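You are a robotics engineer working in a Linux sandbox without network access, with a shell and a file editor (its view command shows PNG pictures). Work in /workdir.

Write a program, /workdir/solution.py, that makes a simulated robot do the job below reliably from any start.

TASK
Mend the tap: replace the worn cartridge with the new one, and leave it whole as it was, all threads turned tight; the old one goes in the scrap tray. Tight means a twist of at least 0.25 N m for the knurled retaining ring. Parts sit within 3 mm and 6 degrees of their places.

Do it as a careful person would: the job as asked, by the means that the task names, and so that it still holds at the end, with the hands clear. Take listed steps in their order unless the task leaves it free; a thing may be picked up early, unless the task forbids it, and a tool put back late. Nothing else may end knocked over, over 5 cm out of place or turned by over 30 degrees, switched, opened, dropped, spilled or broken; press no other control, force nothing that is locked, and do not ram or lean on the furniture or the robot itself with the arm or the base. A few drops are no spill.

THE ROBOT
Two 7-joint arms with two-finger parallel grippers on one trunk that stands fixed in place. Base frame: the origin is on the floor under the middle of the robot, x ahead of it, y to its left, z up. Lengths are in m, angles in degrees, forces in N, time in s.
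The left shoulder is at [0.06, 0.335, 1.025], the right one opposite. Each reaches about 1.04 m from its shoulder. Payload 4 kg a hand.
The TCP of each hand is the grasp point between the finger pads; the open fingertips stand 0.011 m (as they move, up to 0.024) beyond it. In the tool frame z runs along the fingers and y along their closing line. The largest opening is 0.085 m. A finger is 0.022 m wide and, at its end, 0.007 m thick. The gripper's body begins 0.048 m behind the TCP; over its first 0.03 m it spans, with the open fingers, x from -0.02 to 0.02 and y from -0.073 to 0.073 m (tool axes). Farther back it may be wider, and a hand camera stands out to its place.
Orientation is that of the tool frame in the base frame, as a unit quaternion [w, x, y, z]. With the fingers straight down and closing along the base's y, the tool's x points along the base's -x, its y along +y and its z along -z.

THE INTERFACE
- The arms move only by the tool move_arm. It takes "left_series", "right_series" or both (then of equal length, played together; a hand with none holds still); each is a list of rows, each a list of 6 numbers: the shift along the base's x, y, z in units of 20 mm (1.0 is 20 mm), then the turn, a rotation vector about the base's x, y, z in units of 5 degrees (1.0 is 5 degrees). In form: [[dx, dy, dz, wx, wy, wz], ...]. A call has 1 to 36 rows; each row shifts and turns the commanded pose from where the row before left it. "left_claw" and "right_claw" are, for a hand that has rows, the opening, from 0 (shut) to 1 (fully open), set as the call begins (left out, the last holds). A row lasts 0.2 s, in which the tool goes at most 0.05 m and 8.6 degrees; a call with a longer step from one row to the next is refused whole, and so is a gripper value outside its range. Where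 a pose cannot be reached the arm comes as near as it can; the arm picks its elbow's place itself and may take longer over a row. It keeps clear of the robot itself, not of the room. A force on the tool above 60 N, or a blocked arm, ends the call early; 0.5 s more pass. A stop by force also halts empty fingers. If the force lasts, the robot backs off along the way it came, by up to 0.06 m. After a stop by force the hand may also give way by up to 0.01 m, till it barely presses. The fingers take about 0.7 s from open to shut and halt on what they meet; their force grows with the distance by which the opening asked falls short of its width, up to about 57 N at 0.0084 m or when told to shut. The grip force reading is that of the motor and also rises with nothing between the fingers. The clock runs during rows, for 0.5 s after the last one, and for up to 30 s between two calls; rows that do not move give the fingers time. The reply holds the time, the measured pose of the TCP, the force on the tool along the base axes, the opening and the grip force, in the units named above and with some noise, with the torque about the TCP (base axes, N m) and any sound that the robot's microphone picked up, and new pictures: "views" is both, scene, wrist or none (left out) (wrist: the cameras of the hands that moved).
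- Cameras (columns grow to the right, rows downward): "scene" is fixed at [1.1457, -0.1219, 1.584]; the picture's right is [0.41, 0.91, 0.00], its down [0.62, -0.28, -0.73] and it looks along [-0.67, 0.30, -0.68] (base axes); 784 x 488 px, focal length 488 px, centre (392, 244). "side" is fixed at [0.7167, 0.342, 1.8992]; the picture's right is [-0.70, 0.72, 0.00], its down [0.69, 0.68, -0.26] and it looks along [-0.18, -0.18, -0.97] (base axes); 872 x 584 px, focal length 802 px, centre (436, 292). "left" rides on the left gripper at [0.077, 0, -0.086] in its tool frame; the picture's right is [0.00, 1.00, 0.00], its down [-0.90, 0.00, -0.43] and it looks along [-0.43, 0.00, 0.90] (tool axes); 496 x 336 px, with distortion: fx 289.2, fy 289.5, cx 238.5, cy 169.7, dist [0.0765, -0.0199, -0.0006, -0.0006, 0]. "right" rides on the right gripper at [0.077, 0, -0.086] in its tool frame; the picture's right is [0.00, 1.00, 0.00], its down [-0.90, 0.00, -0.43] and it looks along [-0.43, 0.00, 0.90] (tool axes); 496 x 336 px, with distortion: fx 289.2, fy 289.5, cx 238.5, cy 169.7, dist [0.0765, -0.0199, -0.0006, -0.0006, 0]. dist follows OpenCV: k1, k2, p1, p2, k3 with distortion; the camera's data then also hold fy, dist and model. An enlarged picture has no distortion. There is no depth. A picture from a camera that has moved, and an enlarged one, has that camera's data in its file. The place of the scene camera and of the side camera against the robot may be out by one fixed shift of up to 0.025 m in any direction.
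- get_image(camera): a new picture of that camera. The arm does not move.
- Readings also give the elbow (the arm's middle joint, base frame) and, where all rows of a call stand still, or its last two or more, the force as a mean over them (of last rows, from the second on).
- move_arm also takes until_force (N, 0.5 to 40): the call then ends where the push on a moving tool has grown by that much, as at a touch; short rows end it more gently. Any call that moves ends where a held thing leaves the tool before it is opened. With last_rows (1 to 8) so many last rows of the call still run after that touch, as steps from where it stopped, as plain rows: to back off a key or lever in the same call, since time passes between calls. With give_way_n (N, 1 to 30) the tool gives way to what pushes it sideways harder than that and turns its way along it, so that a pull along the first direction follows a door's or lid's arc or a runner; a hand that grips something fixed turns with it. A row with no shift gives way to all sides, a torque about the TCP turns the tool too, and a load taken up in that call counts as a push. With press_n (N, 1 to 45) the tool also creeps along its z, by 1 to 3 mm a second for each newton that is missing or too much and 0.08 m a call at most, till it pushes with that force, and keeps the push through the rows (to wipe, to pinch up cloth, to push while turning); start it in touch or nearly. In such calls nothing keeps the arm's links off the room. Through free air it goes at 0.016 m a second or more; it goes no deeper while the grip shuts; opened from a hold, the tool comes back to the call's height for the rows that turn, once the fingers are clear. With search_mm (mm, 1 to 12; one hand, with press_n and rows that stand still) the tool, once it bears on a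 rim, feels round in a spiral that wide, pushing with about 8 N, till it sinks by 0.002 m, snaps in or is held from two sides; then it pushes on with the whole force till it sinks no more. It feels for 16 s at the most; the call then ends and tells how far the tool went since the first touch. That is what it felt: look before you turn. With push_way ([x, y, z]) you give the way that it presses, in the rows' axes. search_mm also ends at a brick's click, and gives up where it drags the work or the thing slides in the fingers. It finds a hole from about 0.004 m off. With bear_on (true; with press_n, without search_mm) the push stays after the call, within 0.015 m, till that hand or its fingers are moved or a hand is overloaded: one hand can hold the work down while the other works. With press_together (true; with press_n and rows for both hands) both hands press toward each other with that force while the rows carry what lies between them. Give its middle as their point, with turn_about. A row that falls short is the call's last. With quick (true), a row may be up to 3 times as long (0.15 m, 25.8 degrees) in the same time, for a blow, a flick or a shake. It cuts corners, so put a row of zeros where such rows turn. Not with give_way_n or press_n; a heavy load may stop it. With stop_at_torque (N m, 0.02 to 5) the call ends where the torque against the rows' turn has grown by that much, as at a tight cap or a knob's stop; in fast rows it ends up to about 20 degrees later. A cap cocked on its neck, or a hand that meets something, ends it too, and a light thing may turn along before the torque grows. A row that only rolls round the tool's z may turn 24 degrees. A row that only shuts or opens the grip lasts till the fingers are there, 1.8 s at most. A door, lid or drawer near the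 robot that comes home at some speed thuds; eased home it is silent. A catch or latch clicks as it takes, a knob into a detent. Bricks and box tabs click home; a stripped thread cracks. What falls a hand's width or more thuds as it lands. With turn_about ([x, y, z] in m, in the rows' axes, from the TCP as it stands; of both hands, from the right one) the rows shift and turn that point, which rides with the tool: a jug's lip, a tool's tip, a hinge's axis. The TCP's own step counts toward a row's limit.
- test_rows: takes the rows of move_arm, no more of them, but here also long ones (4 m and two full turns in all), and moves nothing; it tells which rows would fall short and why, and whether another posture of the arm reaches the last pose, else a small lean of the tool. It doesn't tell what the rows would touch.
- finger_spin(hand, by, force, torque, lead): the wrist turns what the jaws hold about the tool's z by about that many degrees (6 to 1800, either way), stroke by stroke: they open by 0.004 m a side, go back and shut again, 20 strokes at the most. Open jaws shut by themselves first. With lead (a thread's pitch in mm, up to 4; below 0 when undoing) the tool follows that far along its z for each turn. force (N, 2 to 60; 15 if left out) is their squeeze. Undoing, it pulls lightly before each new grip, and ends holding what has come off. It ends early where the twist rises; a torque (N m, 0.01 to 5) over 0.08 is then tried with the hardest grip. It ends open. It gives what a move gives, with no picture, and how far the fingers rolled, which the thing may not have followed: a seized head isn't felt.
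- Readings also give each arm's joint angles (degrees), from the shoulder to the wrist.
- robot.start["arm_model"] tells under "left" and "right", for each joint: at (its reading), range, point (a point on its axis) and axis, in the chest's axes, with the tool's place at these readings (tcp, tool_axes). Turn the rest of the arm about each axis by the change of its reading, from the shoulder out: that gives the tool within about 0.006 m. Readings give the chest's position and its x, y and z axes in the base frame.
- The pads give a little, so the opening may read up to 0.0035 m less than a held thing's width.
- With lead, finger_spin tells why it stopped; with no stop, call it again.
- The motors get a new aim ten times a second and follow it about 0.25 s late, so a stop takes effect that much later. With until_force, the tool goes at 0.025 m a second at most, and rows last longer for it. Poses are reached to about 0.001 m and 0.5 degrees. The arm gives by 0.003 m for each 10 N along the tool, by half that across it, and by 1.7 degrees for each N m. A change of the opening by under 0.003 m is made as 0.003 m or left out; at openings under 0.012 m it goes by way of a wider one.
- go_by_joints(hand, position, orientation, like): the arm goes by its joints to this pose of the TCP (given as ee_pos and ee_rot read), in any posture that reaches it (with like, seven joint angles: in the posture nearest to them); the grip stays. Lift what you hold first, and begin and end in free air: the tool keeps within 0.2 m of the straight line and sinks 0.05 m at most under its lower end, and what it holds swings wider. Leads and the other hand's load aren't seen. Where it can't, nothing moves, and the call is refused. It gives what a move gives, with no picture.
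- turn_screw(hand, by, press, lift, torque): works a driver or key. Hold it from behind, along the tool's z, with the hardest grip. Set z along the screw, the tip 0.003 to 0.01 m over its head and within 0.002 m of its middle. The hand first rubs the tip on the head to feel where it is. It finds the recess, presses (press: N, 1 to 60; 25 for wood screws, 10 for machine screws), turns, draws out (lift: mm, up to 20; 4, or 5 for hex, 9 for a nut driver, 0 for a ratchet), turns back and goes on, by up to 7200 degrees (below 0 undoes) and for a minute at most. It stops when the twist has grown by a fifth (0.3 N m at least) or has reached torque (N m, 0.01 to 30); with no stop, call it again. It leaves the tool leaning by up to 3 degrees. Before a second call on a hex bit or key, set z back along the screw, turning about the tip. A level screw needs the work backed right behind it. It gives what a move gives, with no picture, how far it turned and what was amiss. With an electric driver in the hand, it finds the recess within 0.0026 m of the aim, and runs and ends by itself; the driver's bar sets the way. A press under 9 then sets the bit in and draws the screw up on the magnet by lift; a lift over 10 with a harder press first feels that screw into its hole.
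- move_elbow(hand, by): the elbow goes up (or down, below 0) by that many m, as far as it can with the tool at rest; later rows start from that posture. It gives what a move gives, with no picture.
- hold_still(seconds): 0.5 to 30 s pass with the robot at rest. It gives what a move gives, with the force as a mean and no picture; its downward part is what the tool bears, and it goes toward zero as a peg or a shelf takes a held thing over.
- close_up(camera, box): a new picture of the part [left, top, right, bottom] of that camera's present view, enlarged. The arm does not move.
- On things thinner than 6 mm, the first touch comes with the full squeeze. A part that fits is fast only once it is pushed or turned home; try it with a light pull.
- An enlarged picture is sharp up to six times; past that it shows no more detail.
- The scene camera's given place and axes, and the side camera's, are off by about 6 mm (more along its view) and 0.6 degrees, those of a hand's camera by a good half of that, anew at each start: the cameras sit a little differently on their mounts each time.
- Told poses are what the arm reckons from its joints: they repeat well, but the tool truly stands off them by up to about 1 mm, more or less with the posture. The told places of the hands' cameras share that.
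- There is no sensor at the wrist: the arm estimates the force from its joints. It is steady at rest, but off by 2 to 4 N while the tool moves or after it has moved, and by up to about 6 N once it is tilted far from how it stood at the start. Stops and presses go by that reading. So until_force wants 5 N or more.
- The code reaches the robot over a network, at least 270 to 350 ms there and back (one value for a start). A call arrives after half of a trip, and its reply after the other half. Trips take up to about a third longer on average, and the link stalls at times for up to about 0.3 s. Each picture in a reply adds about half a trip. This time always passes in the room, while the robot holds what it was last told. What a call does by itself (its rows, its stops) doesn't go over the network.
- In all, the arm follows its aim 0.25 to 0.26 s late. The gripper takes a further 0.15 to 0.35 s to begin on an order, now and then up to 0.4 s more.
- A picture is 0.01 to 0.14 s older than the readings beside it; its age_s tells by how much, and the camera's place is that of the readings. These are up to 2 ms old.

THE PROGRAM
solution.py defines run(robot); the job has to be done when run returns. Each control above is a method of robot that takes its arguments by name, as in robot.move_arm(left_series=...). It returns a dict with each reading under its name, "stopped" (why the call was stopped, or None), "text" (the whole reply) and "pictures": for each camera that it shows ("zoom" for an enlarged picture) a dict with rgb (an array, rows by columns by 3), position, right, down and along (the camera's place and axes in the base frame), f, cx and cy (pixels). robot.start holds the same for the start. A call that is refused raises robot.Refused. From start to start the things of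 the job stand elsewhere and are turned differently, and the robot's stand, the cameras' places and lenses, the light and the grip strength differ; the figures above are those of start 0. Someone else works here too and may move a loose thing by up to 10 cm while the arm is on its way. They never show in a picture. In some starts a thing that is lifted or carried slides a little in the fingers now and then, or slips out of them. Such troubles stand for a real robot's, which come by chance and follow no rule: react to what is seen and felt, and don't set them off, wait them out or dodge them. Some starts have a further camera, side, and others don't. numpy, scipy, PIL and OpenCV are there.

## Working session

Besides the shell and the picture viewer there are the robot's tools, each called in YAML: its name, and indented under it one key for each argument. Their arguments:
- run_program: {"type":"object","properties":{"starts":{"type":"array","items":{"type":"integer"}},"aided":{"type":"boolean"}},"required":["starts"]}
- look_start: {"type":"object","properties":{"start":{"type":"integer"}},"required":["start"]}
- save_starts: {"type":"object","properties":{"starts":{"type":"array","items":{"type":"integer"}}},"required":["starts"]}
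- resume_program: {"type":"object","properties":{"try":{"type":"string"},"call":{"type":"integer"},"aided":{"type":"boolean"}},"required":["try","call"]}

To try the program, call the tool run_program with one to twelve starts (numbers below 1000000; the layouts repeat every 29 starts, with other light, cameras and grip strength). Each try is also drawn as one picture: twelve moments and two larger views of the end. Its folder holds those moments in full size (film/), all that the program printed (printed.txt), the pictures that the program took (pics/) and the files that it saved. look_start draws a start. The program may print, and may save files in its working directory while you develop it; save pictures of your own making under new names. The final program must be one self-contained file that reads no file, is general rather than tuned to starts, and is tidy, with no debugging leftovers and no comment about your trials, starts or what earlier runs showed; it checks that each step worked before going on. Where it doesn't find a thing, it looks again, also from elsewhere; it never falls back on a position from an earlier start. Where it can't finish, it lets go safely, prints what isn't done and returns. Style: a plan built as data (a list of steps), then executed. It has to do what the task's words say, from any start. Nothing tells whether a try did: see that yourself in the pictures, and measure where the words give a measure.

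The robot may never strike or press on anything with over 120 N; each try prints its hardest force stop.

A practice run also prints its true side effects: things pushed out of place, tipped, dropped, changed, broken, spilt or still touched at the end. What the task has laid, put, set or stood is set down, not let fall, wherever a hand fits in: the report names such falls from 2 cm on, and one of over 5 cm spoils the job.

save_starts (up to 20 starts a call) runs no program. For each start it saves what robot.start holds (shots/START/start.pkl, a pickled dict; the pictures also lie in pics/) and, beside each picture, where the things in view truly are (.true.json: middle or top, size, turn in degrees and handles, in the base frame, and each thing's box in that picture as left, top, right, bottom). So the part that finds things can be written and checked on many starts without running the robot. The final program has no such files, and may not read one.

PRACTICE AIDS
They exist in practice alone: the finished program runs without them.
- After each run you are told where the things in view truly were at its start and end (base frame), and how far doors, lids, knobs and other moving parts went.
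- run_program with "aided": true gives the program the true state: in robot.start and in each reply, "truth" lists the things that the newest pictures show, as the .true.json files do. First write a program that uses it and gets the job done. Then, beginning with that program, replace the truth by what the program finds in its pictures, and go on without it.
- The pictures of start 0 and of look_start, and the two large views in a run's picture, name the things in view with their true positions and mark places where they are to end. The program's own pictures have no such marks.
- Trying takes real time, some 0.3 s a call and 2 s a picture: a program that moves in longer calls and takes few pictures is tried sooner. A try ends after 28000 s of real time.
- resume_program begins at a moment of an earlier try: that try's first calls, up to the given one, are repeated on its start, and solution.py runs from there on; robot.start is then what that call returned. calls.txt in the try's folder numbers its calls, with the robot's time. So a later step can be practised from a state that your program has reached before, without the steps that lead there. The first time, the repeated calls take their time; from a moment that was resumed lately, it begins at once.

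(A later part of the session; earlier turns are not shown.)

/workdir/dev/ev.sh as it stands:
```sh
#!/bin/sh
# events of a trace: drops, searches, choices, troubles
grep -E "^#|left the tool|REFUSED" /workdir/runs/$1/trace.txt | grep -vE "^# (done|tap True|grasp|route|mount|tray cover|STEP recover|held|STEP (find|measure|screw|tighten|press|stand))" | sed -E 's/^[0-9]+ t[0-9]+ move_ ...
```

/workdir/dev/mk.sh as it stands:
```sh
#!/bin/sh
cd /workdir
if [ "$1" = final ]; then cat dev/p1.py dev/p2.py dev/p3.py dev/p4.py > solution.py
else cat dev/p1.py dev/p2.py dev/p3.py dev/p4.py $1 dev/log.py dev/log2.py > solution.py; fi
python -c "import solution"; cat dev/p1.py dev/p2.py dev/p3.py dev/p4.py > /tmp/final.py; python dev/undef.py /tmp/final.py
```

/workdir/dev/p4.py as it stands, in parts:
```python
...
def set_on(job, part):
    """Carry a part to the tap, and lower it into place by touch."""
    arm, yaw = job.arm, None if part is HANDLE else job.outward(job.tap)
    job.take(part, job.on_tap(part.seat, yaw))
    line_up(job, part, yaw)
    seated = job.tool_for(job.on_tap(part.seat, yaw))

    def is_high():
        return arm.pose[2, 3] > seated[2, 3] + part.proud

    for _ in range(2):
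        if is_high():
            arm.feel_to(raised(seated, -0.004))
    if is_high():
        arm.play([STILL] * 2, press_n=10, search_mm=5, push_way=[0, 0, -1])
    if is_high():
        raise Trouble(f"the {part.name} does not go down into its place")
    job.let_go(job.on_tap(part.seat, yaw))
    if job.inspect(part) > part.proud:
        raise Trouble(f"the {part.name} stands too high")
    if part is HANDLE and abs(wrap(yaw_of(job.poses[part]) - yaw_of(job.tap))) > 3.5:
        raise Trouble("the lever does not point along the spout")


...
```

```bash
cd /workdir; sh dev/ev.sh 036_start35 140 | sed -E 's/\[\([0-9].*$//; s/inland.*crowd/crowd/' | grep -v "^STEP" | grep -E "handle|make_out|:"; grep "held handle" runs/036_start35/trace.txt; tail -42 runs/036_start35/trace.txt | cut -c1-190 | head -30
```

```text
make_out handle at [0.118, 0.013] 0.53 37s tilt 89.8 err [-0.6, 0.9, 3.2] true tilt 90 yaw err -0.0 
make_out handle at [0.078, 0.043] 0.56 49s tilt 90.6 err [-0.4, 0.8, -0.6] true tilt 90 yaw err 0.6 
choice handle [0.11, 0.025, 0.021] twist -16 lean 42 crowd 0.050
pin  handle [0.6] tilt 90.0 err [-1.6, 1.0, 0.7] true tilt 90 yaw err -0.2 
place handle tilt 16 crowd 0.004
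find handle [0.69] tilt 0.0 err [0.1, 0.5, -0.3] true tilt 0 yaw err 1.3 
set the ring on: the ring is no longer where it was seen
make_out ring at [0.168, -0.029] 0.80 33s tilt 0.7 err [-0.5, 0.0, -0.6] true tilt 0 
find handle [0.7] tilt 0.0 err [0.2, 0.6, -0.4] true tilt 0 yaw err 0.9 
choice handle [0.245, -0.025, 0.022] twist 96 lean 0 crowd 0.000
pin  handle [0.73] tilt 0.0 err [0.3, 0.6, -0.1] true tilt 0 yaw err 1.1 
find handle [0.68] tilt 0.0 err [-1.3, 0.2, -0.6] true tilt 0 yaw err 1.3 over seat 0.7
find handle [0.68] tilt 0.0 err [-0.9, 0.2, -0.6] true tilt 0 yaw err 0.2 over seat 0.7
find handle [0.65] tilt 0.0 err [-0.5, 0.0, -0.3] true tilt 0 yaw err -1.8 over seat -0.0
# held handle q 0.62 [0.5947, 0.271, 1.0095] tilt 0.3 err [-0.9, 0.1, 0.5] true tilt 0 yaw err 1.8 vs expected [0.1, 0.6, -0.7]
# tap True [0.5946, 0.2695, 0.9597] 89.7
387 close_up left [pic 99]
# find handle [0.68] [0.5941, 0.2692, 0.9744] tilt 0.0 err [-1.3, 0.2, -0.6] true tilt 0 yaw err 1.3 over seat 0.7
# done: set the handle on
# STEP press_home after call 387
388 t909 move_arm series=[0.4, -0.1, 0.0, -0.0, 0.0, -0.0] claw=1.0 -> [0.5944, 0.2842, 1.0646] y173.0 l0.1 F[0.2, 0.4, 0.3] Tz0.10 w0.0853 g0 j3 2 
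389 get_image left [pic 100]
# tap True [0.5946, 0.2696, 0.9597] 89.7
390 close_up left [pic 101]
# find handle [0.68] [0.5941, 0.2692, 0.9744] tilt 0.0 err [-0.9, 0.2, -0.6] true tilt 0 yaw err 0.2 over seat 0.7
391 t912 move_arm series=[-0.2, -15.2, 0.0, -0.0, 0.0, 0.1] claw=0.0 -> [0.5947, 0.2691, 1.0642] y173.1 l0.3 F[-0.5, 0.1, -0.5] Tz0.08 w0.0000 g49 j3 2 
392 t913 move_arm series=[0.0, 0.0, -20.7, -0.0, 0.0, 0.0] -> [0.5948, 0.2691, 1.0439] y173.1 l0.3 F[-0.9, 0.0, 0.7] Tz0.09 w0.0000 g50 j3 2 
393 t916 move_arm force=7 series=[0.0, 0.0, -16.0, -0.0, 0.0, 0.0] -> [0.5942, 0.2689, 1.0335] y173.1 l0.3 F[-0.1, -0.1, 1.5] Tz0.18 w0.0000 g50 j3 2 
394 t917 move_arm series=[0.0, 0.0, -1.5, 0.0, 0.0, 0.0] -> [0.5943, 0.2689, 1.0334] y173.1 l0.2 F[-0.5, 0.1, 4.2] Tz0.17 w0.0000 g52 j3 2 
395 t919 move_arm series=[0.0, 0.0, -1.5, 0.0, 0.0, 0.0] -> [0.5943, 0.2689, 1.0334] y173.1 l0.3 F[-0.8, 0.0, 5.5] Tz0.18 w0.0000 g52 j3 2 
396 t920 move_arm series=[0.0, 0.0, -1.5, 0.0, 0.0, 0.0] -> [0.5943, 0.2689, 1.0334] y173.1 l0.3 F[-1.4, 0.3, 8.5] Tz0.17 w0.0000 g52 j3 2 
397 t921 move_arm series=[0.0, 0.0, -1.5, 0.0, 0.0, 0.0] -> [0.5943, 0.269, 1.0333] y173.1 l0.3 F[-1.8, 0.3, 10.0] Tz0.17 w0.0000 g52 j3 2 
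398 t922 move_arm series=[0.0, 0.0, -1.5, 0.0, 0.0, 0.0] -> [0.5943, 0.269, 1.0333] y173.1 l0.3 F[-2.0, 0.2, 11.4] Tz0.18 w0.0000 g52 j3 2 
399 t924 move_arm series=[0.0, 0.0, -1.5, 0.0, 0.0, 0.0] -> [0.5943, 0.269, 1.0333] y173.1 l0.4 F[-2.7, 0.4, 14.3] Tz0.15 w0.0000 g52 j3 2 
400 t925 move_arm series=[0.0, 0.0, -1.5, 0.0, 0.0, 0.0] -> [0.5943, 0.269, 1.0333] y173.1 l0.4 F[-2.9, 0.4, 15.8] Tz0.19 w0.0000 g51 j3 2 
401 t926 move_arm series=[0.0, 0.0, -1.5, 0.0, 0.0, 0.0] -> [0.5943, 0.269, 1.0332] y173.1 l0.5 F[-3.5, 0.5, 18.6] Tz0.16 w0.0000 g52 j3 2 
402 t927 move_arm series=[0.0, 0.0, -1.5, 0.0, 0.0, 0.0] -> [0.5943, 0.269, 1.0332] y173.1 l0.5 F[-3.8, 0.6, 19.9] Tz0.17 w0.0000 g52 j3 2 
403 t929 move_arm series=[0.0, 0.0, -1.5, 0.0, 0.0, 0.0] -> [0.5943, 0.269, 1.0332] y173.1 l0.6 F[-4.2, 0.6, 22.8] Tz0.17 w0.0000 g52 j3 2 
404 t930 move_arm series=[0.0, 0.0, -1.5, 0.0, 0.0, 0.0] -> [0.5943, 0.269, 1.0332] y173.1 l0.6 F[-4.5, 0.7, 24.4] Tz0.17 w0.0000 g52 j3 2 
405 t931 move_arm series=[0.0, 0.0, -1.5, 0.0, 0.0, 0.0] -> [0.5942, 0.269, 1.0331] y173.1 l0.6 F[-5.0, 0.8, 27.2] Tz0.17 w0.0000 g52 j3 2 
406 t932 move_arm series=[0.0, 0.0, -1.5, 0.0, 0.0, 0.0] -> [0.5942, 0.269, 1.0331] y173.1 l0.6 F[-5.2, 0.9, 28.5] Tz0.18 w0.0000 g52 j3 2 
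407 t934 move_arm series=[0.0, 0.0, -1.5, 0.0, 0.0, 0.0] -> [0.5942, 0.269, 1.0331] y173.1 l0.7 F[-5.8, 0.8, 31.3] Tz0.17 w0.0000 g52 j3 2 
408 t935 move_arm series=[0.0, 0.0, -1.5, 0.0, 0.0, 0.0] -> [0.5942, 0.269, 1.0331] y173.1 l0.7 F[-6.0, 1.0, 32.6] Tz0.18 w0.0000 g52 j3 2 
409 t936 move_arm series=[0.0, 0.0, -1.5, 0.0, 0.0, 0.0] -> [0.5941, 0.2689, 1.033] y173.1 l0.8 F[-6.6, 0.9, 35.5] Tz0.17 w0.0000 g52 j3 2 
410 t937 move_arm series=[0.0, 0.0, -1.5, 0.0, 0.0, 0.0] -> [0.5939, 0.269, 1.032] y173.1 l0.6 F[-6.9, 1.2, 36.4] Tz0.06 w0.0000 g52 j3 2 ['heard: snap']
```

```bash
cd /workdir; sed -i 's/yaw_of(job.tap))) > 3.5:/yaw_of(job.tap))) > 3:/' dev/p4.py; sh dev/mk.sh final | tail -1; cp dev/p2.py dev/old/p2_d.py; cp dev/p3.py dev/old/p3_d.py; cp dev/p4.py dev/old/p4_d.py
```

```text
long lines []
```

run_program:
  starts: [70,71]

```text
start 70: the program ran to its end; ended at 638 s after 290 calls; force stops 0; side effects: none; picture: runs/037_start70/film.png
truly, at the start (base frame, m): new cartridge middle [0.683, 0.076, 0.885], turned -4.0 degrees; knurled retaining ring middle [0.583, 0.329, 0.962], turned -45.0 degrees; mixer handle middle [0.569, 0.344, 0.991], turned -45.0 degrees; mixer tap scrap top [0.803, 0.17, 0.854], turned -68.0 degrees; mixer tap middle [0.537, 0.354, 0.912], turned -45.0 degrees; water hammer damper middle [0.237, 0.598, 0.896], turned -45.0 degrees; spotlight with spliced lead middle [0.588, 0.545, 0.88], turned -41.0 degrees; damper holder middle [0.237, 0.598, 0.858], turned -45.0 degrees; stop end middle [0.286, 0.682, 0.866], turned -45.0 degrees; flat pencil middle [0.714, 0.391, 0.853], turned -37.0 degrees
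truly, at the end (base frame, m): new cartridge middle [0.583, 0.329, 0.963], turned 78.0 degrees; knurled retaining ring middle [0.583, 0.329, 0.962], turned -50.0 degrees; mixer handle middle [0.569, 0.344, 0.991], turned -46.0 degrees; worn cartridge middle [0.806, 0.172, 0.89], turned -57.0 degrees; mixer tap scrap top [0.803, 0.17, 0.854], turned -68.0 degrees; water hammer damper middle [0.237, 0.598, 0.896], turned -45.0 degrees; damper holder middle [0.237, 0.598, 0.858], turned -45.0 degrees; stop end middle [0.286, 0.682, 0.866], turned -45.0 degrees; green handwheel middle [0.182, 0.646, 0.861], turned -45.0 degrees; appliance valve middle [0.238, 0.721, 0.881], turned -20.0 degrees; spotlight with spliced lead middle [0.588, 0.545, 0.88], turned -41.0 degrees
truly, parts that move: handles drawer slides from 0 (shut) to 359 (open) mm: 0 at the start, 0 to 0 on the way, 0 at the end; appliance tester switch turns from 0 (shut) to 24 (open) degrees: -0 at the start, -0 to -0 on the way, -0 at the end; vice jaw slides from 0 (shut) to 60 (open) mm: 30 at the start, 30 to 30 on the way, 30 at the end; vice handle turns from 0 (shut) to 3600 (open) degrees: 1800 at the start, 1800 to 1800 on the way, 1800 at the end; appliance test button slides from 0 (shut) to 4 (open) mm: -0 at the start, -0 to -0 on the way, -0 at the end; heat gun switch turns from 0 (shut) to 24 (open) degrees: -0 at the start, -0 to -0 on the way, -0 at the end; abrasives drawer slides from 0 (shut) to 359 (open) mm: 0 at the start, 0 to 0 on the way, 0 at the end
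done: find the tap
done: measure the tap
done: find the new cartridge and the scrap tray
done: pull the handle off
done: unscrew the ring
done: put the worn cartridge in the scrap tray
done: put the new cartridge in
done: set the ring on
done: screw the ring down
the ring holds a twist of 0.53 N m
done: tighten the ring
done: set the handle on
done: press the handle home
done: take the hands clear

start 71: the program ran to its end; ended at 735 s after 319 calls; force stops 0; side effects: none; picture: runs/037_start71/film.png
truly, at the start (base frame, m): new cartridge middle [0.529, -0.45, 0.885], turned 68.0 degrees; knurled retaining ring middle [0.595, -0.23, 0.962], turned -90.0 degrees; mixer handle middle [0.595, -0.209, 0.991], turned -90.0 degrees; mixer tap scrap top [0.649, -0.511, 0.854], turned -160.0 degrees; mixer tap middle [0.58, -0.179, 0.912], turned -90.0 degrees; water hammer damper middle [0.54, 0.205, 0.896], turned -90.0 degrees
truly, at the end (base frame, m): new cartridge middle [0.595, -0.231, 0.963], turned 74.0 degrees; knurled retaining ring middle [0.595, -0.23, 0.962], turned -86.0 degrees; mixer handle middle [0.595, -0.209, 0.991], turned -89.0 degrees; worn cartridge middle [0.65, -0.508, 0.89], turned -116.0 degrees; mixer tap scrap top [0.649, -0.511, 0.854], turned -160.0 degrees
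truly, parts that move: handles drawer slides from 0 (shut) to 359 (open) mm: 0 at the start, 0 to 0 on the way, 0 at the end; vice jaw slides from 0 (shut) to 60 (open) mm: 30 at the start, 30 to 30 on the way, 30 at the end; appliance tester switch turns from 0 (shut) to 24 (open) degrees: -0 at the start, -0 to -0 on the way, -0 at the end; appliance test button slides from 0 (shut) to 4 (open) mm: -0 at the start, -0 to -0 on the way, -0 at the end; vice handle turns from 0 (shut) to 3600 (open) degrees: 1800 at the start, 1800 to 1800 on the way, 1800 at the end; heat gun switch turns from 0 (shut) to 24 (open) degrees: -0 at the start, -0 to -0 on the way, -0 at the end; abrasives drawer slides from 0 (shut) to 359 (open) mm: 0 at the start, 0 to 0 on the way, 0 at the end
done: find the tap
done: measure the tap
done: find the new cartridge and the scrap tray
done: pull the handle off
done: unscrew the ring
done: put the worn cartridge in the scrap tray
done: put the new cartridge in
done: set the ring on
done: screw the ring down
the ring holds a twist of 0.53 N m
done: tighten the ring
set the handle on: the handle is no longer where it was seen
done: set the handle on
done: press the handle home
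done: take the hands clear
```

View /workdir/runs/037_start71/film.png

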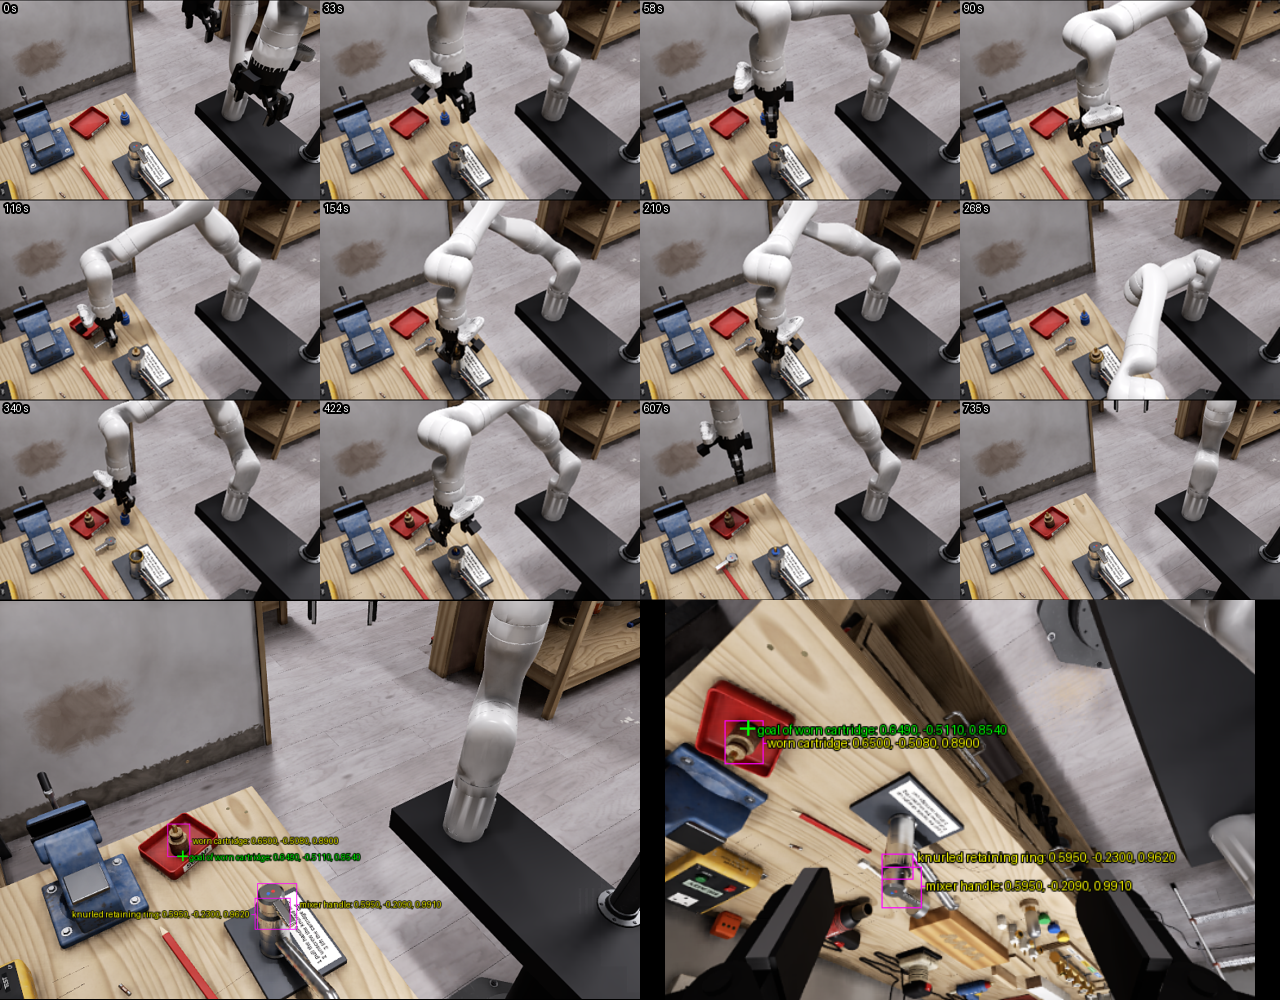

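```bash
cd /workdir; cp solution.py dev/old/final_037.py; sh dev/mk.sh | tail -1
```

```text
long lines []
```

run_program:
  starts: [72,73,74,75,76,77,45,93,94,95]
  aided: true

```text
start 72: the program ran to its end; ended at 901 s after 394 calls; force stops 0; side effects: none; picture: runs/038_start72/film.png
truly, at the start (base frame, m): new cartridge middle [0.351, -0.044, 0.885], turned -66.0 degrees; knurled retaining ring middle [0.541, -0.018, 0.962], turned -135.0 degrees; mixer handle middle [0.556, -0.003, 0.991], turned -135.0 degrees; mixer tap scrap top [0.385, -0.187, 0.854], turned 27.0 degrees; scrap tray middle [0.385, -0.187, 0.864], turned 27.0 degrees; vice jaw middle [0.459, -0.418, 0.931], slid to 0.03 (shut 0.0, open 0.06); flat pencil middle [0.603, -0.148, 0.853], turned -127.0 degrees; vice handle middle [0.4, -0.476, 0.925], turned to 1800.0 degrees (shut 0.0, open 3600.0); mixer tap middle [0.567, 0.029, 0.912], turned -135.0 degrees; 13 amp plug fuse middle [0.665, -0.226, 0.853], turned -115.0 degrees
truly, at the end (base frame, m): new cartridge middle [0.541, -0.018, 0.963], turned -38.0 degrees; knurled retaining ring middle [0.541, -0.018, 0.962], turned -127.0 degrees; mixer handle middle [0.556, -0.003, 0.991], turned -136.0 degrees; worn cartridge middle [0.386, -0.187, 0.89], turned -144.0 degrees; mixer tap scrap top [0.385, -0.187, 0.854], turned 27.0 degrees; vice handle middle [0.4, -0.476, 0.925], turned to 1800.0 degrees (shut 0.0, open 3600.0); vice jaw middle [0.459, -0.418, 0.931], slid to 0.03 (shut 0.0, open 0.06)
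truly, parts that move: vice jaw slides from 0 (shut) to 60 (open) mm: 30 at the start, 30 to 30 on the way, 30 at the end; vice handle turns from 0 (shut) to 3600 (open) degrees: 1800 at the start, 1800 to 1800 on the way, 1800 at the end; handles drawer slides from 0 (shut) to 359 (open) mm: 0 at the start, 0 to 0 on the way, 0 at the end; appliance tester switch turns from 0 (shut) to 24 (open) degrees: -0 at the start, -0 to -0 on the way, -0 at the end; appliance test button slides from 0 (shut) to 4 (open) mm: -0 at the start, -0 to -0 on the way, -0 at the end; heat gun switch turns from 0 (shut) to 24 (open) degrees: -0 at the start, -0 to -0 on the way, -0 at the end; abrasives drawer slides from 0 (shut) to 359 (open) mm: 0 at the start, 0 to 0 on the way, 0 at the end
the ring holds a twist of 0.53 N m
set the handle on: it slipped out of the fingers
set the handle on: the arm was stopped: stopped in row 3 (right hand): the arm was blocked (forearm on something outside); the commanded pose is now the measured one
set the handle on: the arm was stopped: stopped in row 3 (right hand): the arm was blocked (forearm on something outside); the commanded pose is now the measured one
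set the handle on: the arm was stopped: stopped in row 3 (right hand): the arm was blocked (forearm on something outside); the commanded pose is now the measured one
set the handle on: the arm was stopped: stopped in row 3 (right hand): the arm was blocked (hand on something outside); the commanded pose is now the measured one
set the handle on: the arm was stopped: stopped in row 6 (right hand): the arm was blocked (forearm on something outside); the commanded pose is now the measured one

start 73: the program ran to its end; ended at 897 s after 379 calls; force stops 0; side effects: none; picture: runs/038_start73/film.png
truly, at the start (base frame, m): new cartridge middle [0.562, 0.124, 0.885], turned 122.0 degrees; knurled retaining ring middle [0.645, 0.32, 0.962], turned -90.0 degrees; mixer handle middle [0.645, 0.341, 0.991], turned -90.0 degrees; mixer tap scrap top [0.682, 0.078, 0.854], turned -69.0 degrees
truly, at the end (base frame, m): new cartridge middle [0.645, 0.32, 0.963], turned 124.0 degrees; knurled retaining ring middle [0.645, 0.32, 0.962], turned -92.0 degrees; mixer handle middle [0.645, 0.341, 0.991], turned -89.0 degrees; worn cartridge middle [0.687, 0.08, 0.871], turned -113.0 degrees; mixer tap scrap top [0.682, 0.078, 0.854], turned -69.0 degrees
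truly, parts that move: handles drawer slides from 0 (shut) to 359 (open) mm: 0 at the start, 0 to 0 on the way, 0 at the end; vice jaw slides from 0 (shut) to 60 (open) mm: 30 at the start, 30 to 30 on the way, 30 at the end; appliance tester switch turns from 0 (shut) to 24 (open) degrees: -0 at the start, -0 to -0 on the way, -0 at the end; appliance test button slides from 0 (shut) to 4 (open) mm: -0 at the start, -0 to -0 on the way, -0 at the end; vice handle turns from 0 (shut) to 3600 (open) degrees: 1800 at the start, 1800 to 1800 on the way, 1800 at the end; heat gun switch turns from 0 (shut) to 24 (open) degrees: -0 at the start, -0 to -0 on the way, -0 at the end; abrasives drawer slides from 0 (shut) to 359 (open) mm: 0 at the start, 0 to 0 on the way, 0 at the end
put the worn cartridge in the scrap tray: it slipped out of the fingers
the ring holds a twist of 0.62 N m

start 74: the program ran to its end; ended at 755 s after 334 calls; force stops 0; side effects: none; picture: runs/038_start74/film.png
truly, at the start (base frame, m): new cartridge middle [0.56, -0.002, 0.885], turned 27.0 degrees; knurled retaining ring middle [0.612, 0.124, 0.962], turned -135.0 degrees; mixer handle middle [0.626, 0.139, 0.991], turned -135.0 degrees; mixer tap scrap top [0.417, -0.065, 0.854], turned -170.0 degrees; scrap tray middle [0.417, -0.065, 0.864], turned -170.0 degrees; vice jaw middle [0.529, -0.277, 0.931], slid to 0.03 (shut 0.0, open 0.06); vice handle middle [0.471, -0.335, 0.925], turned to 1800.0 degrees (shut 0.0, open 3600.0); mixer tap middle [0.637, 0.171, 0.912], turned -135.0 degrees; flat pencil middle [0.673, -0.007, 0.853], turned -127.0 degrees
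truly, at the end (base frame, m): new cartridge middle [0.611, 0.124, 0.963], turned 41.0 degrees; knurled retaining ring middle [0.611, 0.124, 0.962], turned 118.0 degrees; mixer handle middle [0.626, 0.139, 0.991], turned -133.0 degrees; worn cartridge middle [0.42, -0.062, 0.89], turned -161.0 degrees; mixer tap scrap top [0.417, -0.065, 0.854], turned -170.0 degrees; vice handle middle [0.471, -0.335, 0.925], turned to 1800.0 degrees (shut 0.0, open 3600.0); vice jaw middle [0.529, -0.277, 0.931], slid to 0.03 (shut 0.0, open 0.06)
truly, parts that move: vice jaw slides from 0 (shut) to 60 (open) mm: 30 at the start, 30 to 30 on the way, 30 at the end; vice handle turns from 0 (shut) to 3600 (open) degrees: 1800 at the start, 1800 to 1800 on the way, 1800 at the end; handles drawer slides from 0 (shut) to 359 (open) mm: 0 at the start, 0 to 0 on the way, 0 at the end; appliance tester switch turns from 0 (shut) to 24 (open) degrees: -0 at the start, -0 to -0 on the way, -0 at the end; appliance test button slides from 0 (shut) to 4 (open) mm: -0 at the start, -0 to -0 on the way, -0 at the end; heat gun switch turns from 0 (shut) to 24 (open) degrees: -0 at the start, -0 to -0 on the way, -0 at the end; abrasives drawer slides from 0 (shut) to 359 (open) mm: 0 at the start, 0 to 0 on the way, 0 at the end
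unscrew the ring: it slipped out of the fingers
the ring holds a twist of 0.55 N m

start 75: the program ran to its end; ended at 679 s after 307 calls; force stops 0; side effects: none; picture: runs/038_start75/film.png
truly, at the start (base frame, m): new cartridge middle [0.505, -0.211, 0.885], turned -147.0 degrees; knurled retaining ring middle [0.595, 0.07, 0.962], turned -90.0 degrees; mixer handle middle [0.595, 0.091, 0.991], turned -90.0 degrees; mixer tap scrap top [0.623, -0.152, 0.854], turned 97.0 degrees; mixer tap middle [0.58, 0.121, 0.912], turned -90.0 degrees; scrap tray middle [0.623, -0.152, 0.864], turned 97.0 degrees
truly, at the end (base frame, m): new cartridge middle [0.595, 0.07, 0.963], turned -101.0 degrees; knurled retaining ring middle [0.595, 0.07, 0.962], turned -78.0 degrees; mixer handle middle [0.595, 0.091, 0.991], turned -89.0 degrees; worn cartridge middle [0.625, -0.149, 0.89], turned -104.0 degrees; mixer tap scrap top [0.623, -0.152, 0.854], turned 97.0 degrees; water hammer damper middle [0.54, 0.505, 0.896], turned -90.0 degrees; green handwheel middle [0.535, 0.578, 0.861], turned -90.0 degrees
truly, parts that move: handles drawer slides from 0 (shut) to 359 (open) mm: 0 at the start, 0 to 0 on the way, 0 at the end; vice jaw slides from 0 (shut) to 60 (open) mm: 30 at the start, 30 to 30 on the way, 30 at the end; appliance tester switch turns from 0 (shut) to 24 (open) degrees: -0 at the start, -0 to -0 on the way, -0 at the end; appliance test button slides from 0 (shut) to 4 (open) mm: -0 at the start, -0 to -0 on the way, -0 at the end; vice handle turns from 0 (shut) to 3600 (open) degrees: 1800 at the start, 1800 to 1800 on the way, 1800 at the end; heat gun switch turns from 0 (shut) to 24 (open) degrees: -0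 at the start, -0 to -0 on the way, -0 at the end; abrasives drawer slides from 0 (shut) to 359 (open) mm: 0 at the start, 0 to 0 on the way, 0 at the end
measure the tap: the views of the tap do not agree
the ring holds a twist of 0.50 N m

start 76: the program ran to its end; ended at 633 s after 289 calls; force stops 0; side effects: none; picture: runs/038_start76/film.png
truly, at the start (base frame, m): new cartridge middle [0.471, -0.06, 0.885], turned -63.0 degrees; knurled retaining ring middle [0.545, 0.22, 0.962], turned -90.0 degrees; mixer handle middle [0.545, 0.241, 0.991], turned -90.0 degrees; mixer tap scrap top [0.54, 0.049, 0.854], turned 1.0 degrees; mixer tap middle [0.53, 0.271, 0.912], turned -90.0 degrees; water hammer damper middle [0.49, 0.655, 0.896], turned -90.0 degrees; scrap tray middle [0.54, 0.049, 0.864], turned 1.0 degrees; spotlight with spliced lead middle [0.701, 0.37, 0.88], turned -86.0 degrees; damper holder middle [0.49, 0.655, 0.858], turned -90.0 degrees; stop end middle [0.585, 0.68, 0.866], turned -90.0 degrees; green handwheel middle [0.485, 0.728, 0.861], turned -90.0 degrees
truly, at the end (base frame, m): new cartridge middle [0.545, 0.22, 0.963], turned 47.0 degrees; knurled retaining ring middle [0.545, 0.22, 0.962], turned -93.0 degrees; mixer handle middle [0.546, 0.241, 0.991], turned -92.0 degrees; worn cartridge middle [0.542, 0.052, 0.89], turned -109.0 degrees; mixer tap scrap top [0.54, 0.049, 0.854], turned 1.0 degrees; water hammer damper middle [0.49, 0.655, 0.896], turned -90.0 degrees
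truly, parts that move: handles drawer slides from 0 (shut) to 359 (open) mm: 0 at the start, 0 to 0 on the way, 0 at the end; appliance tester switch turns from 0 (shut) to 24 (open) degrees: -0 at the start, -0 to -0 on the way, -0 at the end; vice jaw slides from 0 (shut) to 60 (open) mm: 30 at the start, 30 to 30 on the way, 30 at the end; appliance test button slides from 0 (shut) to 4 (open) mm: -0 at the start, -0 to -0 on the way, -0 at the end; vice handle turns from 0 (shut) to 3600 (open) degrees: 1800 at the start, 1800 to 1800 on the way, 1800 at the end; heat gun switch turns from 0 (shut) to 24 (open) degrees: -0 at the start, -0 to -0 on the way, -0 at the end; abrasives drawer slides from 0 (shut) to 359 (open) mm: 0 at the start, 0 to 0 on the way, 0 at the end
the ring holds a twist of 0.47 N m

start 77: the program ran to its end; ended at 631 s after 281 calls; force stops 0; side effects: none; picture: runs/038_start77/film.png
truly, at the start (base frame, m): new cartridge middle [0.522, -0.254, 0.885], turned 88.0 degrees; knurled retaining ring middle [0.595, -0.13, 0.962], turned -90.0 degrees; mixer handle middle [0.595, -0.109, 0.991], turned -90.0 degrees; mixer tap scrap top [0.621, -0.41, 0.854], turned -104.0 degrees; scrap tray middle [0.621, -0.41, 0.864], turned -104.0 degrees; mixer tap middle [0.58, -0.079, 0.912], turned -90.0 degrees; water hammer damper middle [0.54, 0.305, 0.896], turned -90.0 degrees; damper holder middle [0.54, 0.305, 0.858], turned -90.0 degrees
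truly, at the end (base frame, m): new cartridge middle [0.596, -0.131, 0.963], turned 102.0 degrees; knurled retaining ring middle [0.595, -0.13, 0.962], turned -80.0 degrees; mixer handle middle [0.596, -0.109, 0.991], turned -90.0 degrees; worn cartridge middle [0.623, -0.408, 0.89], turned -117.0 degrees; mixer tap scrap top [0.621, -0.41, 0.854], turned -104.0 degrees; yellow handwheel middle [0.535, 0.51, 0.861], turned -90.0 degrees
truly, parts that move: handles drawer slides from 0 (shut) to 359 (open) mm: 0 at the start, 0 to 0 on the way, 0 at the end; vice jaw slides from 0 (shut) to 60 (open) mm: 30 at the start, 30 to 30 on the way, 30 at the end; appliance tester switch turns from 0 (shut) to 24 (open) degrees: -0 at the start, -0 to -0 on the way, -0 at the end; vice handle turns from 0 (shut) to 3600 (open) degrees: 1800 at the start, 1800 to 1800 on the way, 1800 at the end; heat gun switch turns from 0 (shut) to 24 (open) degrees: -0 at the start, -0 to -0 on the way, -0 at the end; abrasives drawer slides from 0 (shut) to 359 (open) mm: 0 at the start, 0 to 0 on the way, 0 at the end
the ring holds a twist of 0.54 N m

start 45: the program ran to its end; ended at 764 s after 341 calls; force stops 0; side effects: none; picture: runs/038_start45/film.png
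truly, at the start (base frame, m): new cartridge middle [0.56, -0.002, 0.885], turned 27.0 degrees; knurled retaining ring middle [0.612, 0.124, 0.962], turned -135.0 degrees; mixer handle middle [0.626, 0.139, 0.991], turned -135.0 degrees; mixer tap scrap top [0.417, -0.065, 0.854], turned -170.0 degrees; scrap tray middle [0.417, -0.065, 0.864], turned -170.0 degrees; vice jaw middle [0.53, -0.277, 0.931], slid to 0.03 (shut 0.0, open 0.06); vice handle middle [0.471, -0.335, 0.925], turned to 1800.0 degrees (shut 0.0, open 3600.0); mixer tap middle [0.637, 0.171, 0.912], turned -135.0 degrees; flat pencil middle [0.673, -0.007, 0.853], turned -127.0 degrees
truly, at the end (base frame, m): new cartridge middle [0.611, 0.124, 0.963], turned 42.0 degrees; knurled retaining ring middle [0.611, 0.124, 0.962], turned -99.0 degrees; mixer handle middle [0.626, 0.139, 0.991], turned -134.0 degrees; worn cartridge middle [0.419, -0.062, 0.89], turned -167.0 degrees; mixer tap scrap top [0.417, -0.065, 0.854], turned -170.0 degrees; vice handle middle [0.471, -0.335, 0.925], turned to 1800.0 degrees (shut 0.0, open 3600.0); vice jaw middle [0.53, -0.277, 0.931], slid to 0.03 (shut 0.0, open 0.06)
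truly, parts that move: vice jaw slides from 0 (shut) to 60 (open) mm: 30 at the start, 30 to 30 on the way, 30 at the end; vice handle turns from 0 (shut) to 3600 (open) degrees: 1800 at the start, 1800 to 1800 on the way, 1800 at the end; handles drawer slides from 0 (shut) to 359 (open) mm: 0 at the start, 0 to 0 on the way, 0 at the end; appliance tester switch turns from 0 (shut) to 24 (open) degrees: -0 at the start, -0 to -0 on the way, -0 at the end; appliance test button slides from 0 (shut) to 4 (open) mm: -0 at the start, -0 to -0 on the way, -0 at the end; heat gun switch turns from 0 (shut) to 24 (open) degrees: -0 at the start, -0 to -0 on the way, -0 at the end; abrasives drawer slides from 0 (shut) to 359 (open) mm: 0 at the start, 0 to 0 on the way, 0 at the end
unscrew the ring: it slipped out of the fingers
the ring holds a twist of 0.58 N m

start 93: the program ran to its end; ended at 661 s after 300 calls; force stops 0; side effects: none; picture: runs/038_start93/film.png
truly, at the start (base frame, m): new cartridge middle [0.554, 0.126, 0.885], turned 150.0 degrees; knurled retaining ring middle [0.595, 0.27, 0.962], turned -90.0 degrees; mixer handle middle [0.595, 0.291, 0.991], turned -90.0 degrees; mixer tap scrap top [0.596, 0.015, 0.854], turned -82.0 degrees; mixer tap middle [0.58, 0.321, 0.912], turned -90.0 degrees; scrap tray middle [0.596, 0.015, 0.864], turned -82.0 degrees
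truly, at the end (base frame, m): new cartridge middle [0.595, 0.27, 0.963], turned 164.0 degrees; knurled retaining ring middle [0.595, 0.27, 0.962], turned -92.0 degrees; mixer handle middle [0.595, 0.291, 0.991], turned -89.0 degrees; worn cartridge middle [0.597, 0.018, 0.89], turned -113.0 degrees; mixer tap scrap top [0.596, 0.015, 0.854], turned -82.0 degrees
truly, parts that move: handles drawer slides from 0 (shut) to 359 (open) mm: 0 at the start, 0 to 0 on the way, 0 at the end; vice jaw slides from 0 (shut) to 60 (open) mm: 30 at the start, 30 to 30 on the way, 30 at the end; appliance tester switch turns from 0 (shut) to 24 (open) degrees: -0 at the start, -0 to -0 on the way, -0 at the end; appliance test button slides from 0 (shut) to 4 (open) mm: -0 at the start, -0 to -0 on the way, -0 at the end; vice handle turns from 0 (shut) to 3600 (open) degrees: 1800 at the start, 1800 to 1800 on the way, 1800 at the end; heat gun switch turns from 0 (shut) to 24 (open) degrees: -0 at the start, -0 to -0 on the way, -0 at the end; abrasives drawer slides from 0 (shut) to 359 (open) mm: 0 at the start, 0 to 0 on the way, 0 at the end
the ring holds a twist of 0.50 N m

start 94: the program ran to its end; ended at 665 s after 291 calls; force stops 0; side effects: none; picture: runs/038_start94/film.png
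truly, at the start (base frame, m): new cartridge middle [0.466, 0.052, 0.885], turned -52.0 degrees; knurled retaining ring middle [0.612, 0.124, 0.962], turned -135.0 degrees; mixer handle middle [0.626, 0.139, 0.991], turned -135.0 degrees; mixer tap scrap top [0.402, -0.032, 0.854], turned -141.0 degrees; scrap tray middle [0.402, -0.032, 0.864], turned -141.0 degrees; vice jaw middle [0.53, -0.277, 0.931], slid to 0.03 (shut 0.0, open 0.06); vice handle middle [0.471, -0.335, 0.925], turned to 1800.0 degrees (shut 0.0, open 3600.0); mixer tap middle [0.637, 0.171, 0.912], turned -135.0 degrees; flat pencil middle [0.673, -0.007, 0.853], turned -127.0 degrees
truly, at the end (base frame, m): new cartridge middle [0.611, 0.124, 0.963], turned -77.0 degrees; knurled retaining ring middle [0.612, 0.124, 0.962], turned -73.0 degrees; mixer handle middle [0.626, 0.139, 0.991], turned -134.0 degrees; worn cartridge middle [0.403, -0.031, 0.89], turned -160.0 degrees; mixer tap scrap top [0.402, -0.032, 0.854], turned -141.0 degrees; vice handle middle [0.471, -0.335, 0.925], turned to 1800.0 degrees (shut 0.0, open 3600.0); vice jaw middle [0.53, -0.277, 0.931], slid to 0.03 (shut 0.0, open 0.06)
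truly, parts that move: vice jaw slides from 0 (shut) to 60 (open) mm: 30 at the start, 30 to 30 on the way, 30 at the end; vice handle turns from 0 (shut) to 3600 (open) degrees: 1800 at the start, 1800 to 1800 on the way, 1800 at the end; handles drawer slides from 0 (shut) to 359 (open) mm: 0 at the start, 0 to 0 on the way, 0 at the end; appliance tester switch turns from 0 (shut) to 24 (open) degrees: -0 at the start, -0 to -0 on the way, -0 at the end; appliance test button slides from 0 (shut) to 4 (open) mm: -0 at the start, -0 to -0 on the way, -0 at the end; heat gun switch turns from 0 (shut) to 24 (open) degrees: -0 at the start, -0 to -0 on the way, -0 at the end; abrasives drawer slides from 0 (shut) to 359 (open) mm: 0 at the start, 0 to 0 on the way, 0 at the end
the ring holds a twist of 0.48 N m

start 95: the program ran to its end; ended at 656 s after 286 calls; force stops 0; side effects: none; picture: runs/038_start95/film.png
truly, at the start (base frame, m): new cartridge middle [0.479, 0.098, 0.885], turned -163.0 degrees; knurled retaining ring middle [0.545, 0.22, 0.962], turned -90.0 degrees; mixer handle middle [0.545, 0.241, 0.991], turned -90.0 degrees; mixer tap scrap top [0.577, -0.049, 0.854], turned -99.0 degrees; scrap tray middle [0.577, -0.049, 0.864], turned -99.0 degrees; mixer tap middle [0.53, 0.271, 0.912], turned -90.0 degrees
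truly, at the end (base frame, m): new cartridge middle [0.545, 0.22, 0.963], turned 176.0 degrees; knurled retaining ring middle [0.545, 0.22, 0.962], turned -89.0 degrees; mixer handle middle [0.545, 0.241, 0.991], turned -89.0 degrees; worn cartridge middle [0.579, -0.047, 0.89], turned -113.0 degrees; mixer tap scrap top [0.577, -0.049, 0.854], turned -99.0 degrees; water hammer damper middle [0.49, 0.655, 0.896], turned -90.0 degrees
truly, parts that move: handles drawer slides from 0 (shut) to 359 (open) mm: 0 at the start, 0 to 0 on the way, 0 at the end; appliance tester switch turns from 0 (shut) to 24 (open) degrees: -0 at the start, -0 to -0 on the way, -0 at the end; vice jaw slides from 0 (shut) to 60 (open) mm: 30 at the start, 30 to 30 on the way, 30 at the end; appliance test button slides from 0 (shut) to 4 (open) mm: -0 at the start, -0 to -0 on the way, -0 at the end; vice handle turns from 0 (shut) to 3600 (open) degrees: 1800 at the start, 1800 to 1800 on the way, 1800 at the end; heat gun switch turns from 0 (shut) to 24 (open) degrees: -0 at the start, -0 to -0 on the way, -0 at the end; abrasives drawer slides from 0 (shut) to 359 (open) mm: 0 at the start, 0 to 0 on the way, 0 at the end
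the ring holds a twist of 0.53 N m
```

```bash
cd /workdir; n=$(grep -n "left the tool" runs/038_start72/trace.txt | head -1 | cut -d: -f1); sed -n "$((n-4)),\$p" runs/038_start72/trace.txt | grep -vE "get_image|close_up" | awk '/blocked|^#/ {print prev; print} {prev=$0}' | uniq | sed -E 's/\[\([0-9].*$//; s/ Tz.*j3/ j3/; s/the arm was (stopped|blocked)//; s/the commanded.*//' | cut -c1-215 | head -60; echo; head -42 runs/038_start75/trace.txt | grep -E "^#|go_by" | cut -c1-150
```

```text
239 t581 move_arm series=[0.0, 0.0, 60.0, 0.0, 0.0, 0.0] -> [0.686, -0.1746, 0.9376] y-165.4 l0.2 F[1.7, 1.6, -0.7] j3 -4 
# route 6 [[0.686, -0.174, 0.06], [0.594, -0.056, 0.165], [0.543, -0.019, 0.165]] lean 0
242 t586 move_arm series=[0.6, 1.2, -1.6, 0.1, 0.2, 0.2] -> [0.5938, -0.0573, 1.0447] y-152.3 l0.3 F[1.6, -0.4, 1.9] j3 -7 ['heard: thud', 'stopped in row 1 (right hand): the held thing left the tool; 
# set the handle on: it slipped out of the fingers
# STEP recover after call 242
244 t590 move_arm series=[0.0, 0.0, 21.6, 0.0, 0.0, 0.0] -> [0.5935, -0.0578, 1.0666] y-152.3 l0.3 F[1.6, 0.5, -0.3] j3 -7 
# STEP set_on handle after call 244
251 t604 move_arm series=[-13.9, 22.1, -0.0, -18.0, -1.3, 98.9] claw=1.0 -> [0.546, 0.0099, 1.0817] y-66.5 l15.1 F[1.8, -1.2, 1.9] j3 -13 
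# tap True [0.5426, -0.0187, 0.9613] 45.0
# make_out_on_tap handle at  0.33 26s [0.5416, -0.0072, 0.9795] tilt 50.8 err [-172.7, 170.1, 120.0] true tilt 90 yaw err 38.3 
285 t681 move_arm series=[-16.4, 75.1, 0.0, -36.9, 0.0, 93.5] claw=1.0 -> [0.6794, -0.1233, 1.0815] y-87.5 l17.6 F[-0.1, 0.4, 1.2] j3 3 
# make_out handle at [0.023, -0.238] 0.58 42s [0.7215, -0.1916, 0.8692] tilt 89.4 err [0.9, -1.4, -1.5] true tilt 90 yaw err 0.4 
# choice handle [0.03, -0.242, 0.016] twist 81 lean 10 crowd 0.000
289 t706 move_arm series=[0.0, 0.0, -118.9, -1.6, 7.8, 0.0] -> [0.7224, -0.1963, 0.9475] y-86.8 l9.7 F[1.2, 0.2, -0.7] j3 -8 
# pin  handle [0.42] [0.7208, -0.1914, 0.8717] tilt 90.0 err [0.5, -1.5, 0.8] true tilt 90 yaw err -0.5 
295 t716 move_arm series=[0.5, -10.4, 59.1, -0.0, 0.0, -0.0] -> [0.7219, -0.1965, 0.9469] y-87.6 l9.7 F[0.9, -0.3, -0.7] j3 -6 
# place handle [0.017, -0.227, 0.016] tilt 90 inland 0.250 reach 0.68 room 0.062 crowd 0.000
# route 7 [[0.721, -0.196, 0.06], [0.713, -0.192, 0.06], [0.705, -0.187, 0.06]] lean 10
305 t738 move_arm series=[-7.4, 22.9, 0.0, -3.0, 11.0, -91.9] claw=1.0 -> [0.7007, -0.1706, 1.0666] y-167.6 l3.9 F[1.5, 0.0, 1.7] j3 6 
# find handle [0.37] [0.7061, -0.1918, 0.872] tilt 90.0 err [-0.8, -2.0, 1.1] true tilt 90 yaw err -0.5 
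# choice handle [0.017, -0.226, 0.017] twist 93 lean -26 crowd 0.004
309 t745 move_arm series=[-0.0, -0.0, -122.9, -1.1, 3.8, -0.0] -> [0.6957, -0.1526, 0.9434] y-74.3 l26.1 F[0.6, 0.7, 3.2] j3 9 
# pin  handle [0.53] [0.7072, -0.1907, 0.8715] tilt 90.0 err [0.8, -1.2, 0.6] true tilt 90 yaw err -1.8 
315 t755 move_arm series=[-6.5, 25.5, 53.9, -0.0, 0.0, 0.0] -> [0.6978, -0.1512, 0.9429] y-75.6 l26.1 F[1.6, -0.6, 0.0] j3 9 
# place handle [0.029, -0.26, 0.025] tilt 16 inland 0.218 reach 0.70 room 0.087 crowd 0.005
# route 8 [[0.697, -0.151, 0.115], [0.709, -0.162, 0.115], [0.722, -0.173, 0.115]] lean 48
319 t765 move_arm series=[-1.4, -1.8, 0.9, 0.3, 0.1, 0.1] -> [0.7216, -0.1728, 0.9909] y-167.4 l48.0 F[2.7, 0.4, -0.2] j3 5 
# place handle [-0.062, -0.193, 0.025] tilt 16 inland 0.241 reach 0.59 room 0.044 crowd 0.019
# route 9 [[0.722, -0.173, 0.115], [0.654, -0.179, 0.115], [0.626, -0.224, 0.115]] lean 48
329 t787 move_arm series=[0.0, 0.0, 56.1, 0.0, 0.0, 0.0] -> [0.6328, -0.2533, 0.9575] y-76.5 l48.1 F[1.8, 1.5, -0.2] j3 -47 
330 t789 move_arm series=[0.0, 0.0, 109.5, 0.0, 0.0, 0.0] -> [0.632, -0.2521, 0.9836] y-76.6 l48.4 F[2.8, -0.1, -0.9] j3 -47 ['the right forearm leant on something, up to 21 N', 'stops so far: 1', 'stopped in row 3 
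# set the handle on: : stopped in row 3 (right hand): the arm was blocked (forearm on something outside); 
# STEP recover after call 330
331 t791 move_arm series=[0.0, 0.0, 0.0, 0.0, 0.0, 0.0] claw=0.869 -> [0.6321, -0.2525, 0.9835] y-76.6 l48.4 F[2.9, -0.1, -0.8] j3 -47 ['stops so far: 1']
332 t792 move_arm series=[0.0, 0.0, 54.9, 0.0, 0.0, 0.0] -> [0.6262, -0.25, 0.9866] y-76.9 l49.3 F[1.8, 0.0, -1.7] j3 -47 ['the right forearm leant on something, up to 46 N', 'hardest press of base, trunk or arm so 
# set the handle on: : stopped in row 3 (right hand): the arm was blocked (forearm on something outside); 
# STEP recover after call 332
333 t794 move_arm series=[0.0, 0.0, 0.0, 0.0, 0.0, 0.0] claw=1.0 -> [0.6261, -0.2501, 0.9862] y-76.7 l49.2 F[1.5, 0.8, -1.5] j3 -47 ['the right wrist leant on something, up to 15 N', 'hardest press of base, trunk or
334 t796 move_arm series=[0.0, 0.0, 54.6, 0.0, 0.0, 0.0] -> [0.6213, -0.2492, 0.9882] y-76.9 l49.8 F[1.3, 0.1, 0.5] j3 -47 ['the right wrist leant on something, up to 61 N', 'hardest press of base, trunk or arm so f
# set the handle on: : stopped in row 3 (right hand): the arm was blocked (forearm on something outside); 
# STEP recover after call 334
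335 t798 move_arm series=[0.0, 0.0, 0.0, 0.0, 0.0, 0.0] claw=1.0 -> [0.6214, -0.2491, 0.9882] y-76.8 l49.7 F[1.5, 0.2, 0.6] j3 -47 ['the right wrist leant on something, up to 10 N', 'hardest press of base, trunk or 
336 t800 move_arm series=[0.0, 0.0, 55.0, -0.0, 0.0, -0.0] -> [0.6086, -0.2413, 0.985] y-77.1 l50.3 F[3.6, 0.2, 0.9] j3 -47 ['the right wrist leant on something, up to 66 N', 'hardest press of base, trunk or arm so 
# set the handle on: : stopped in row 3 (right hand): the arm was blocked (hand on something outside); 
# STEP recover after call 336
337 t802 move_arm series=[0.0, 0.0, 0.0, 0.0, 0.0, 0.0] claw=1.0 -> [0.6086, -0.2412, 0.985] y-77.1 l50.3 F[3.6, 0.1, 0.8] j3 -47 ['hardest press of base, trunk or arm so far: 66 N', 'stops so far: 4']
338 t804 move_arm series=[0.0, 0.0, 55.0, 0.0, -0.0, 0.0] -> [0.5927, -0.2355, 1.0052] y-77.5 l51.3 F[2.8, 1.5, 0.2] j3 -48 ['the right forearm leant on something, up to 66 N', 'hardest press of base, trunk or arm s
# STEP set_on handle after call 338
339 t807 move_arm series=[0.0, 0.0, 55.0, 0.0, -0.0, 0.0] -> [0.5755, -0.2293, 1.0381] y-77.8 l52.1 F[1.8, -0.4, -0.1] j3 -49 ['the right forearm leant on something, up to 89 N', 'hardest press of base, trunk or arm
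# set the handle on: : stopped in row 6 (right hand): the arm was blocked (forearm on something outside); 
# STEP recover after call 339
341 t811 move_arm series=[0.0, 0.0, 28.2, -0.0, 0.0, -0.0] -> [0.5758, -0.2293, 1.0666] y-77.6 l52.1 F[-0.3, -0.3, -1.3] j3 -49 ['hardest press of base, trunk or arm so far: 86 N', 'stops so far: 6']
# STEP set_on handle after call 341
343 t817 move_arm series=[59.5, 30.4, -0.2, -62.4, 16.4, -77.6] claw=1.0 -> [0.6354, -0.1996, 1.0665] y-167.0 l0.2 F[0.5, -0.4, 0.7] j3 17 ['hardest press of base, trunk or arm so far: 86 N', 'stops so far: 6']
# find handle [0.72] [0.6235, -0.2074, 0.8511] tilt 0.0 err [1.6, -1.7, 1.1] true tilt 0 yaw err -0.5 
# choice handle [-0.061, -0.194, 0.022] twist -16 lean 0 crowd 0.013
347 t822 move_arm series=[0.0, -0.0, -129.7, 0.0, -0.0, 0.0] -> [0.6242, -0.2077, 0.9363] y176.9 l0.2 F[1.6, -0.3, 0.6] j3 20 ['hardest press of base, trunk or arm so far: 86 N', 'stops so far: 6']
# pin  handle [0.73] [0.6232, -0.2072, 0.851] tilt 0.0 err [1.2, -1.5, 1.0] true tilt 0 yaw err -0.3 
353 t833 move_arm series=[0.0, 0.0, 60.0, 0.0, 0.0, 0.0] -> [0.6242, -0.2078, 0.9375] y176.9 l0.2 F[-0.4, 0.2, -1.5] j3 21 ['hardest press of base, trunk or arm so far: 86 N', 'stops so far: 6']
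# route 10 [[0.623, -0.207, 0.085], [0.583, -0.073, 0.165], [0.543, -0.019, 0.165]] lean 0

# STEP find_tap after call 0
1 t12 go_by_joi  -> [0.2998, 0.5002, 1.2401] y-55.3 l19.8 F[0.3, -0.8, -1.3] Tz-0.05 w0.0851 g0 j3 19 
2 t24 go_by_joi  -> [0.2998, -0.4998, 1.2403] y55.3 l20.1 F[-1.0, -0.8, -0.2] Tz-0.07 w0.0851 g0 j3 13 
6 t33 go_by_joi  -> [0.5665, 0.0874, 1.1598] y154.0 l4.2 F[-0.3, -1.7, -0.1] Tz0.06 w0.0851 g0 j3 -2 
# done: find the tap
# STEP measure_tap after call 7
# tap True [0.5895, 0.0792, 0.9624] 90.0
# tap True [0.5895, 0.0792, 0.9624] 90.0
# mount [0.0, 0.0, 0.0, 0.0, 0.0, 0.0] tap [0.5895, 0.0792, 0.9644] tilt 0.00 [0.595, 0.07, 0.962]
# measure the tap: the views of the tap do not agree
# STEP recover after call 17
# STEP measure_tap after call 18
# mount [3.78, 2.99, 5.13, -0.4, 0.22, 0.03] tap [0.5951, 0.07, 0.9613] tilt 0.09 [0.595, 0.07, 0.962]
# done: measure the tap
# STEP find_loose_things after call 28
```

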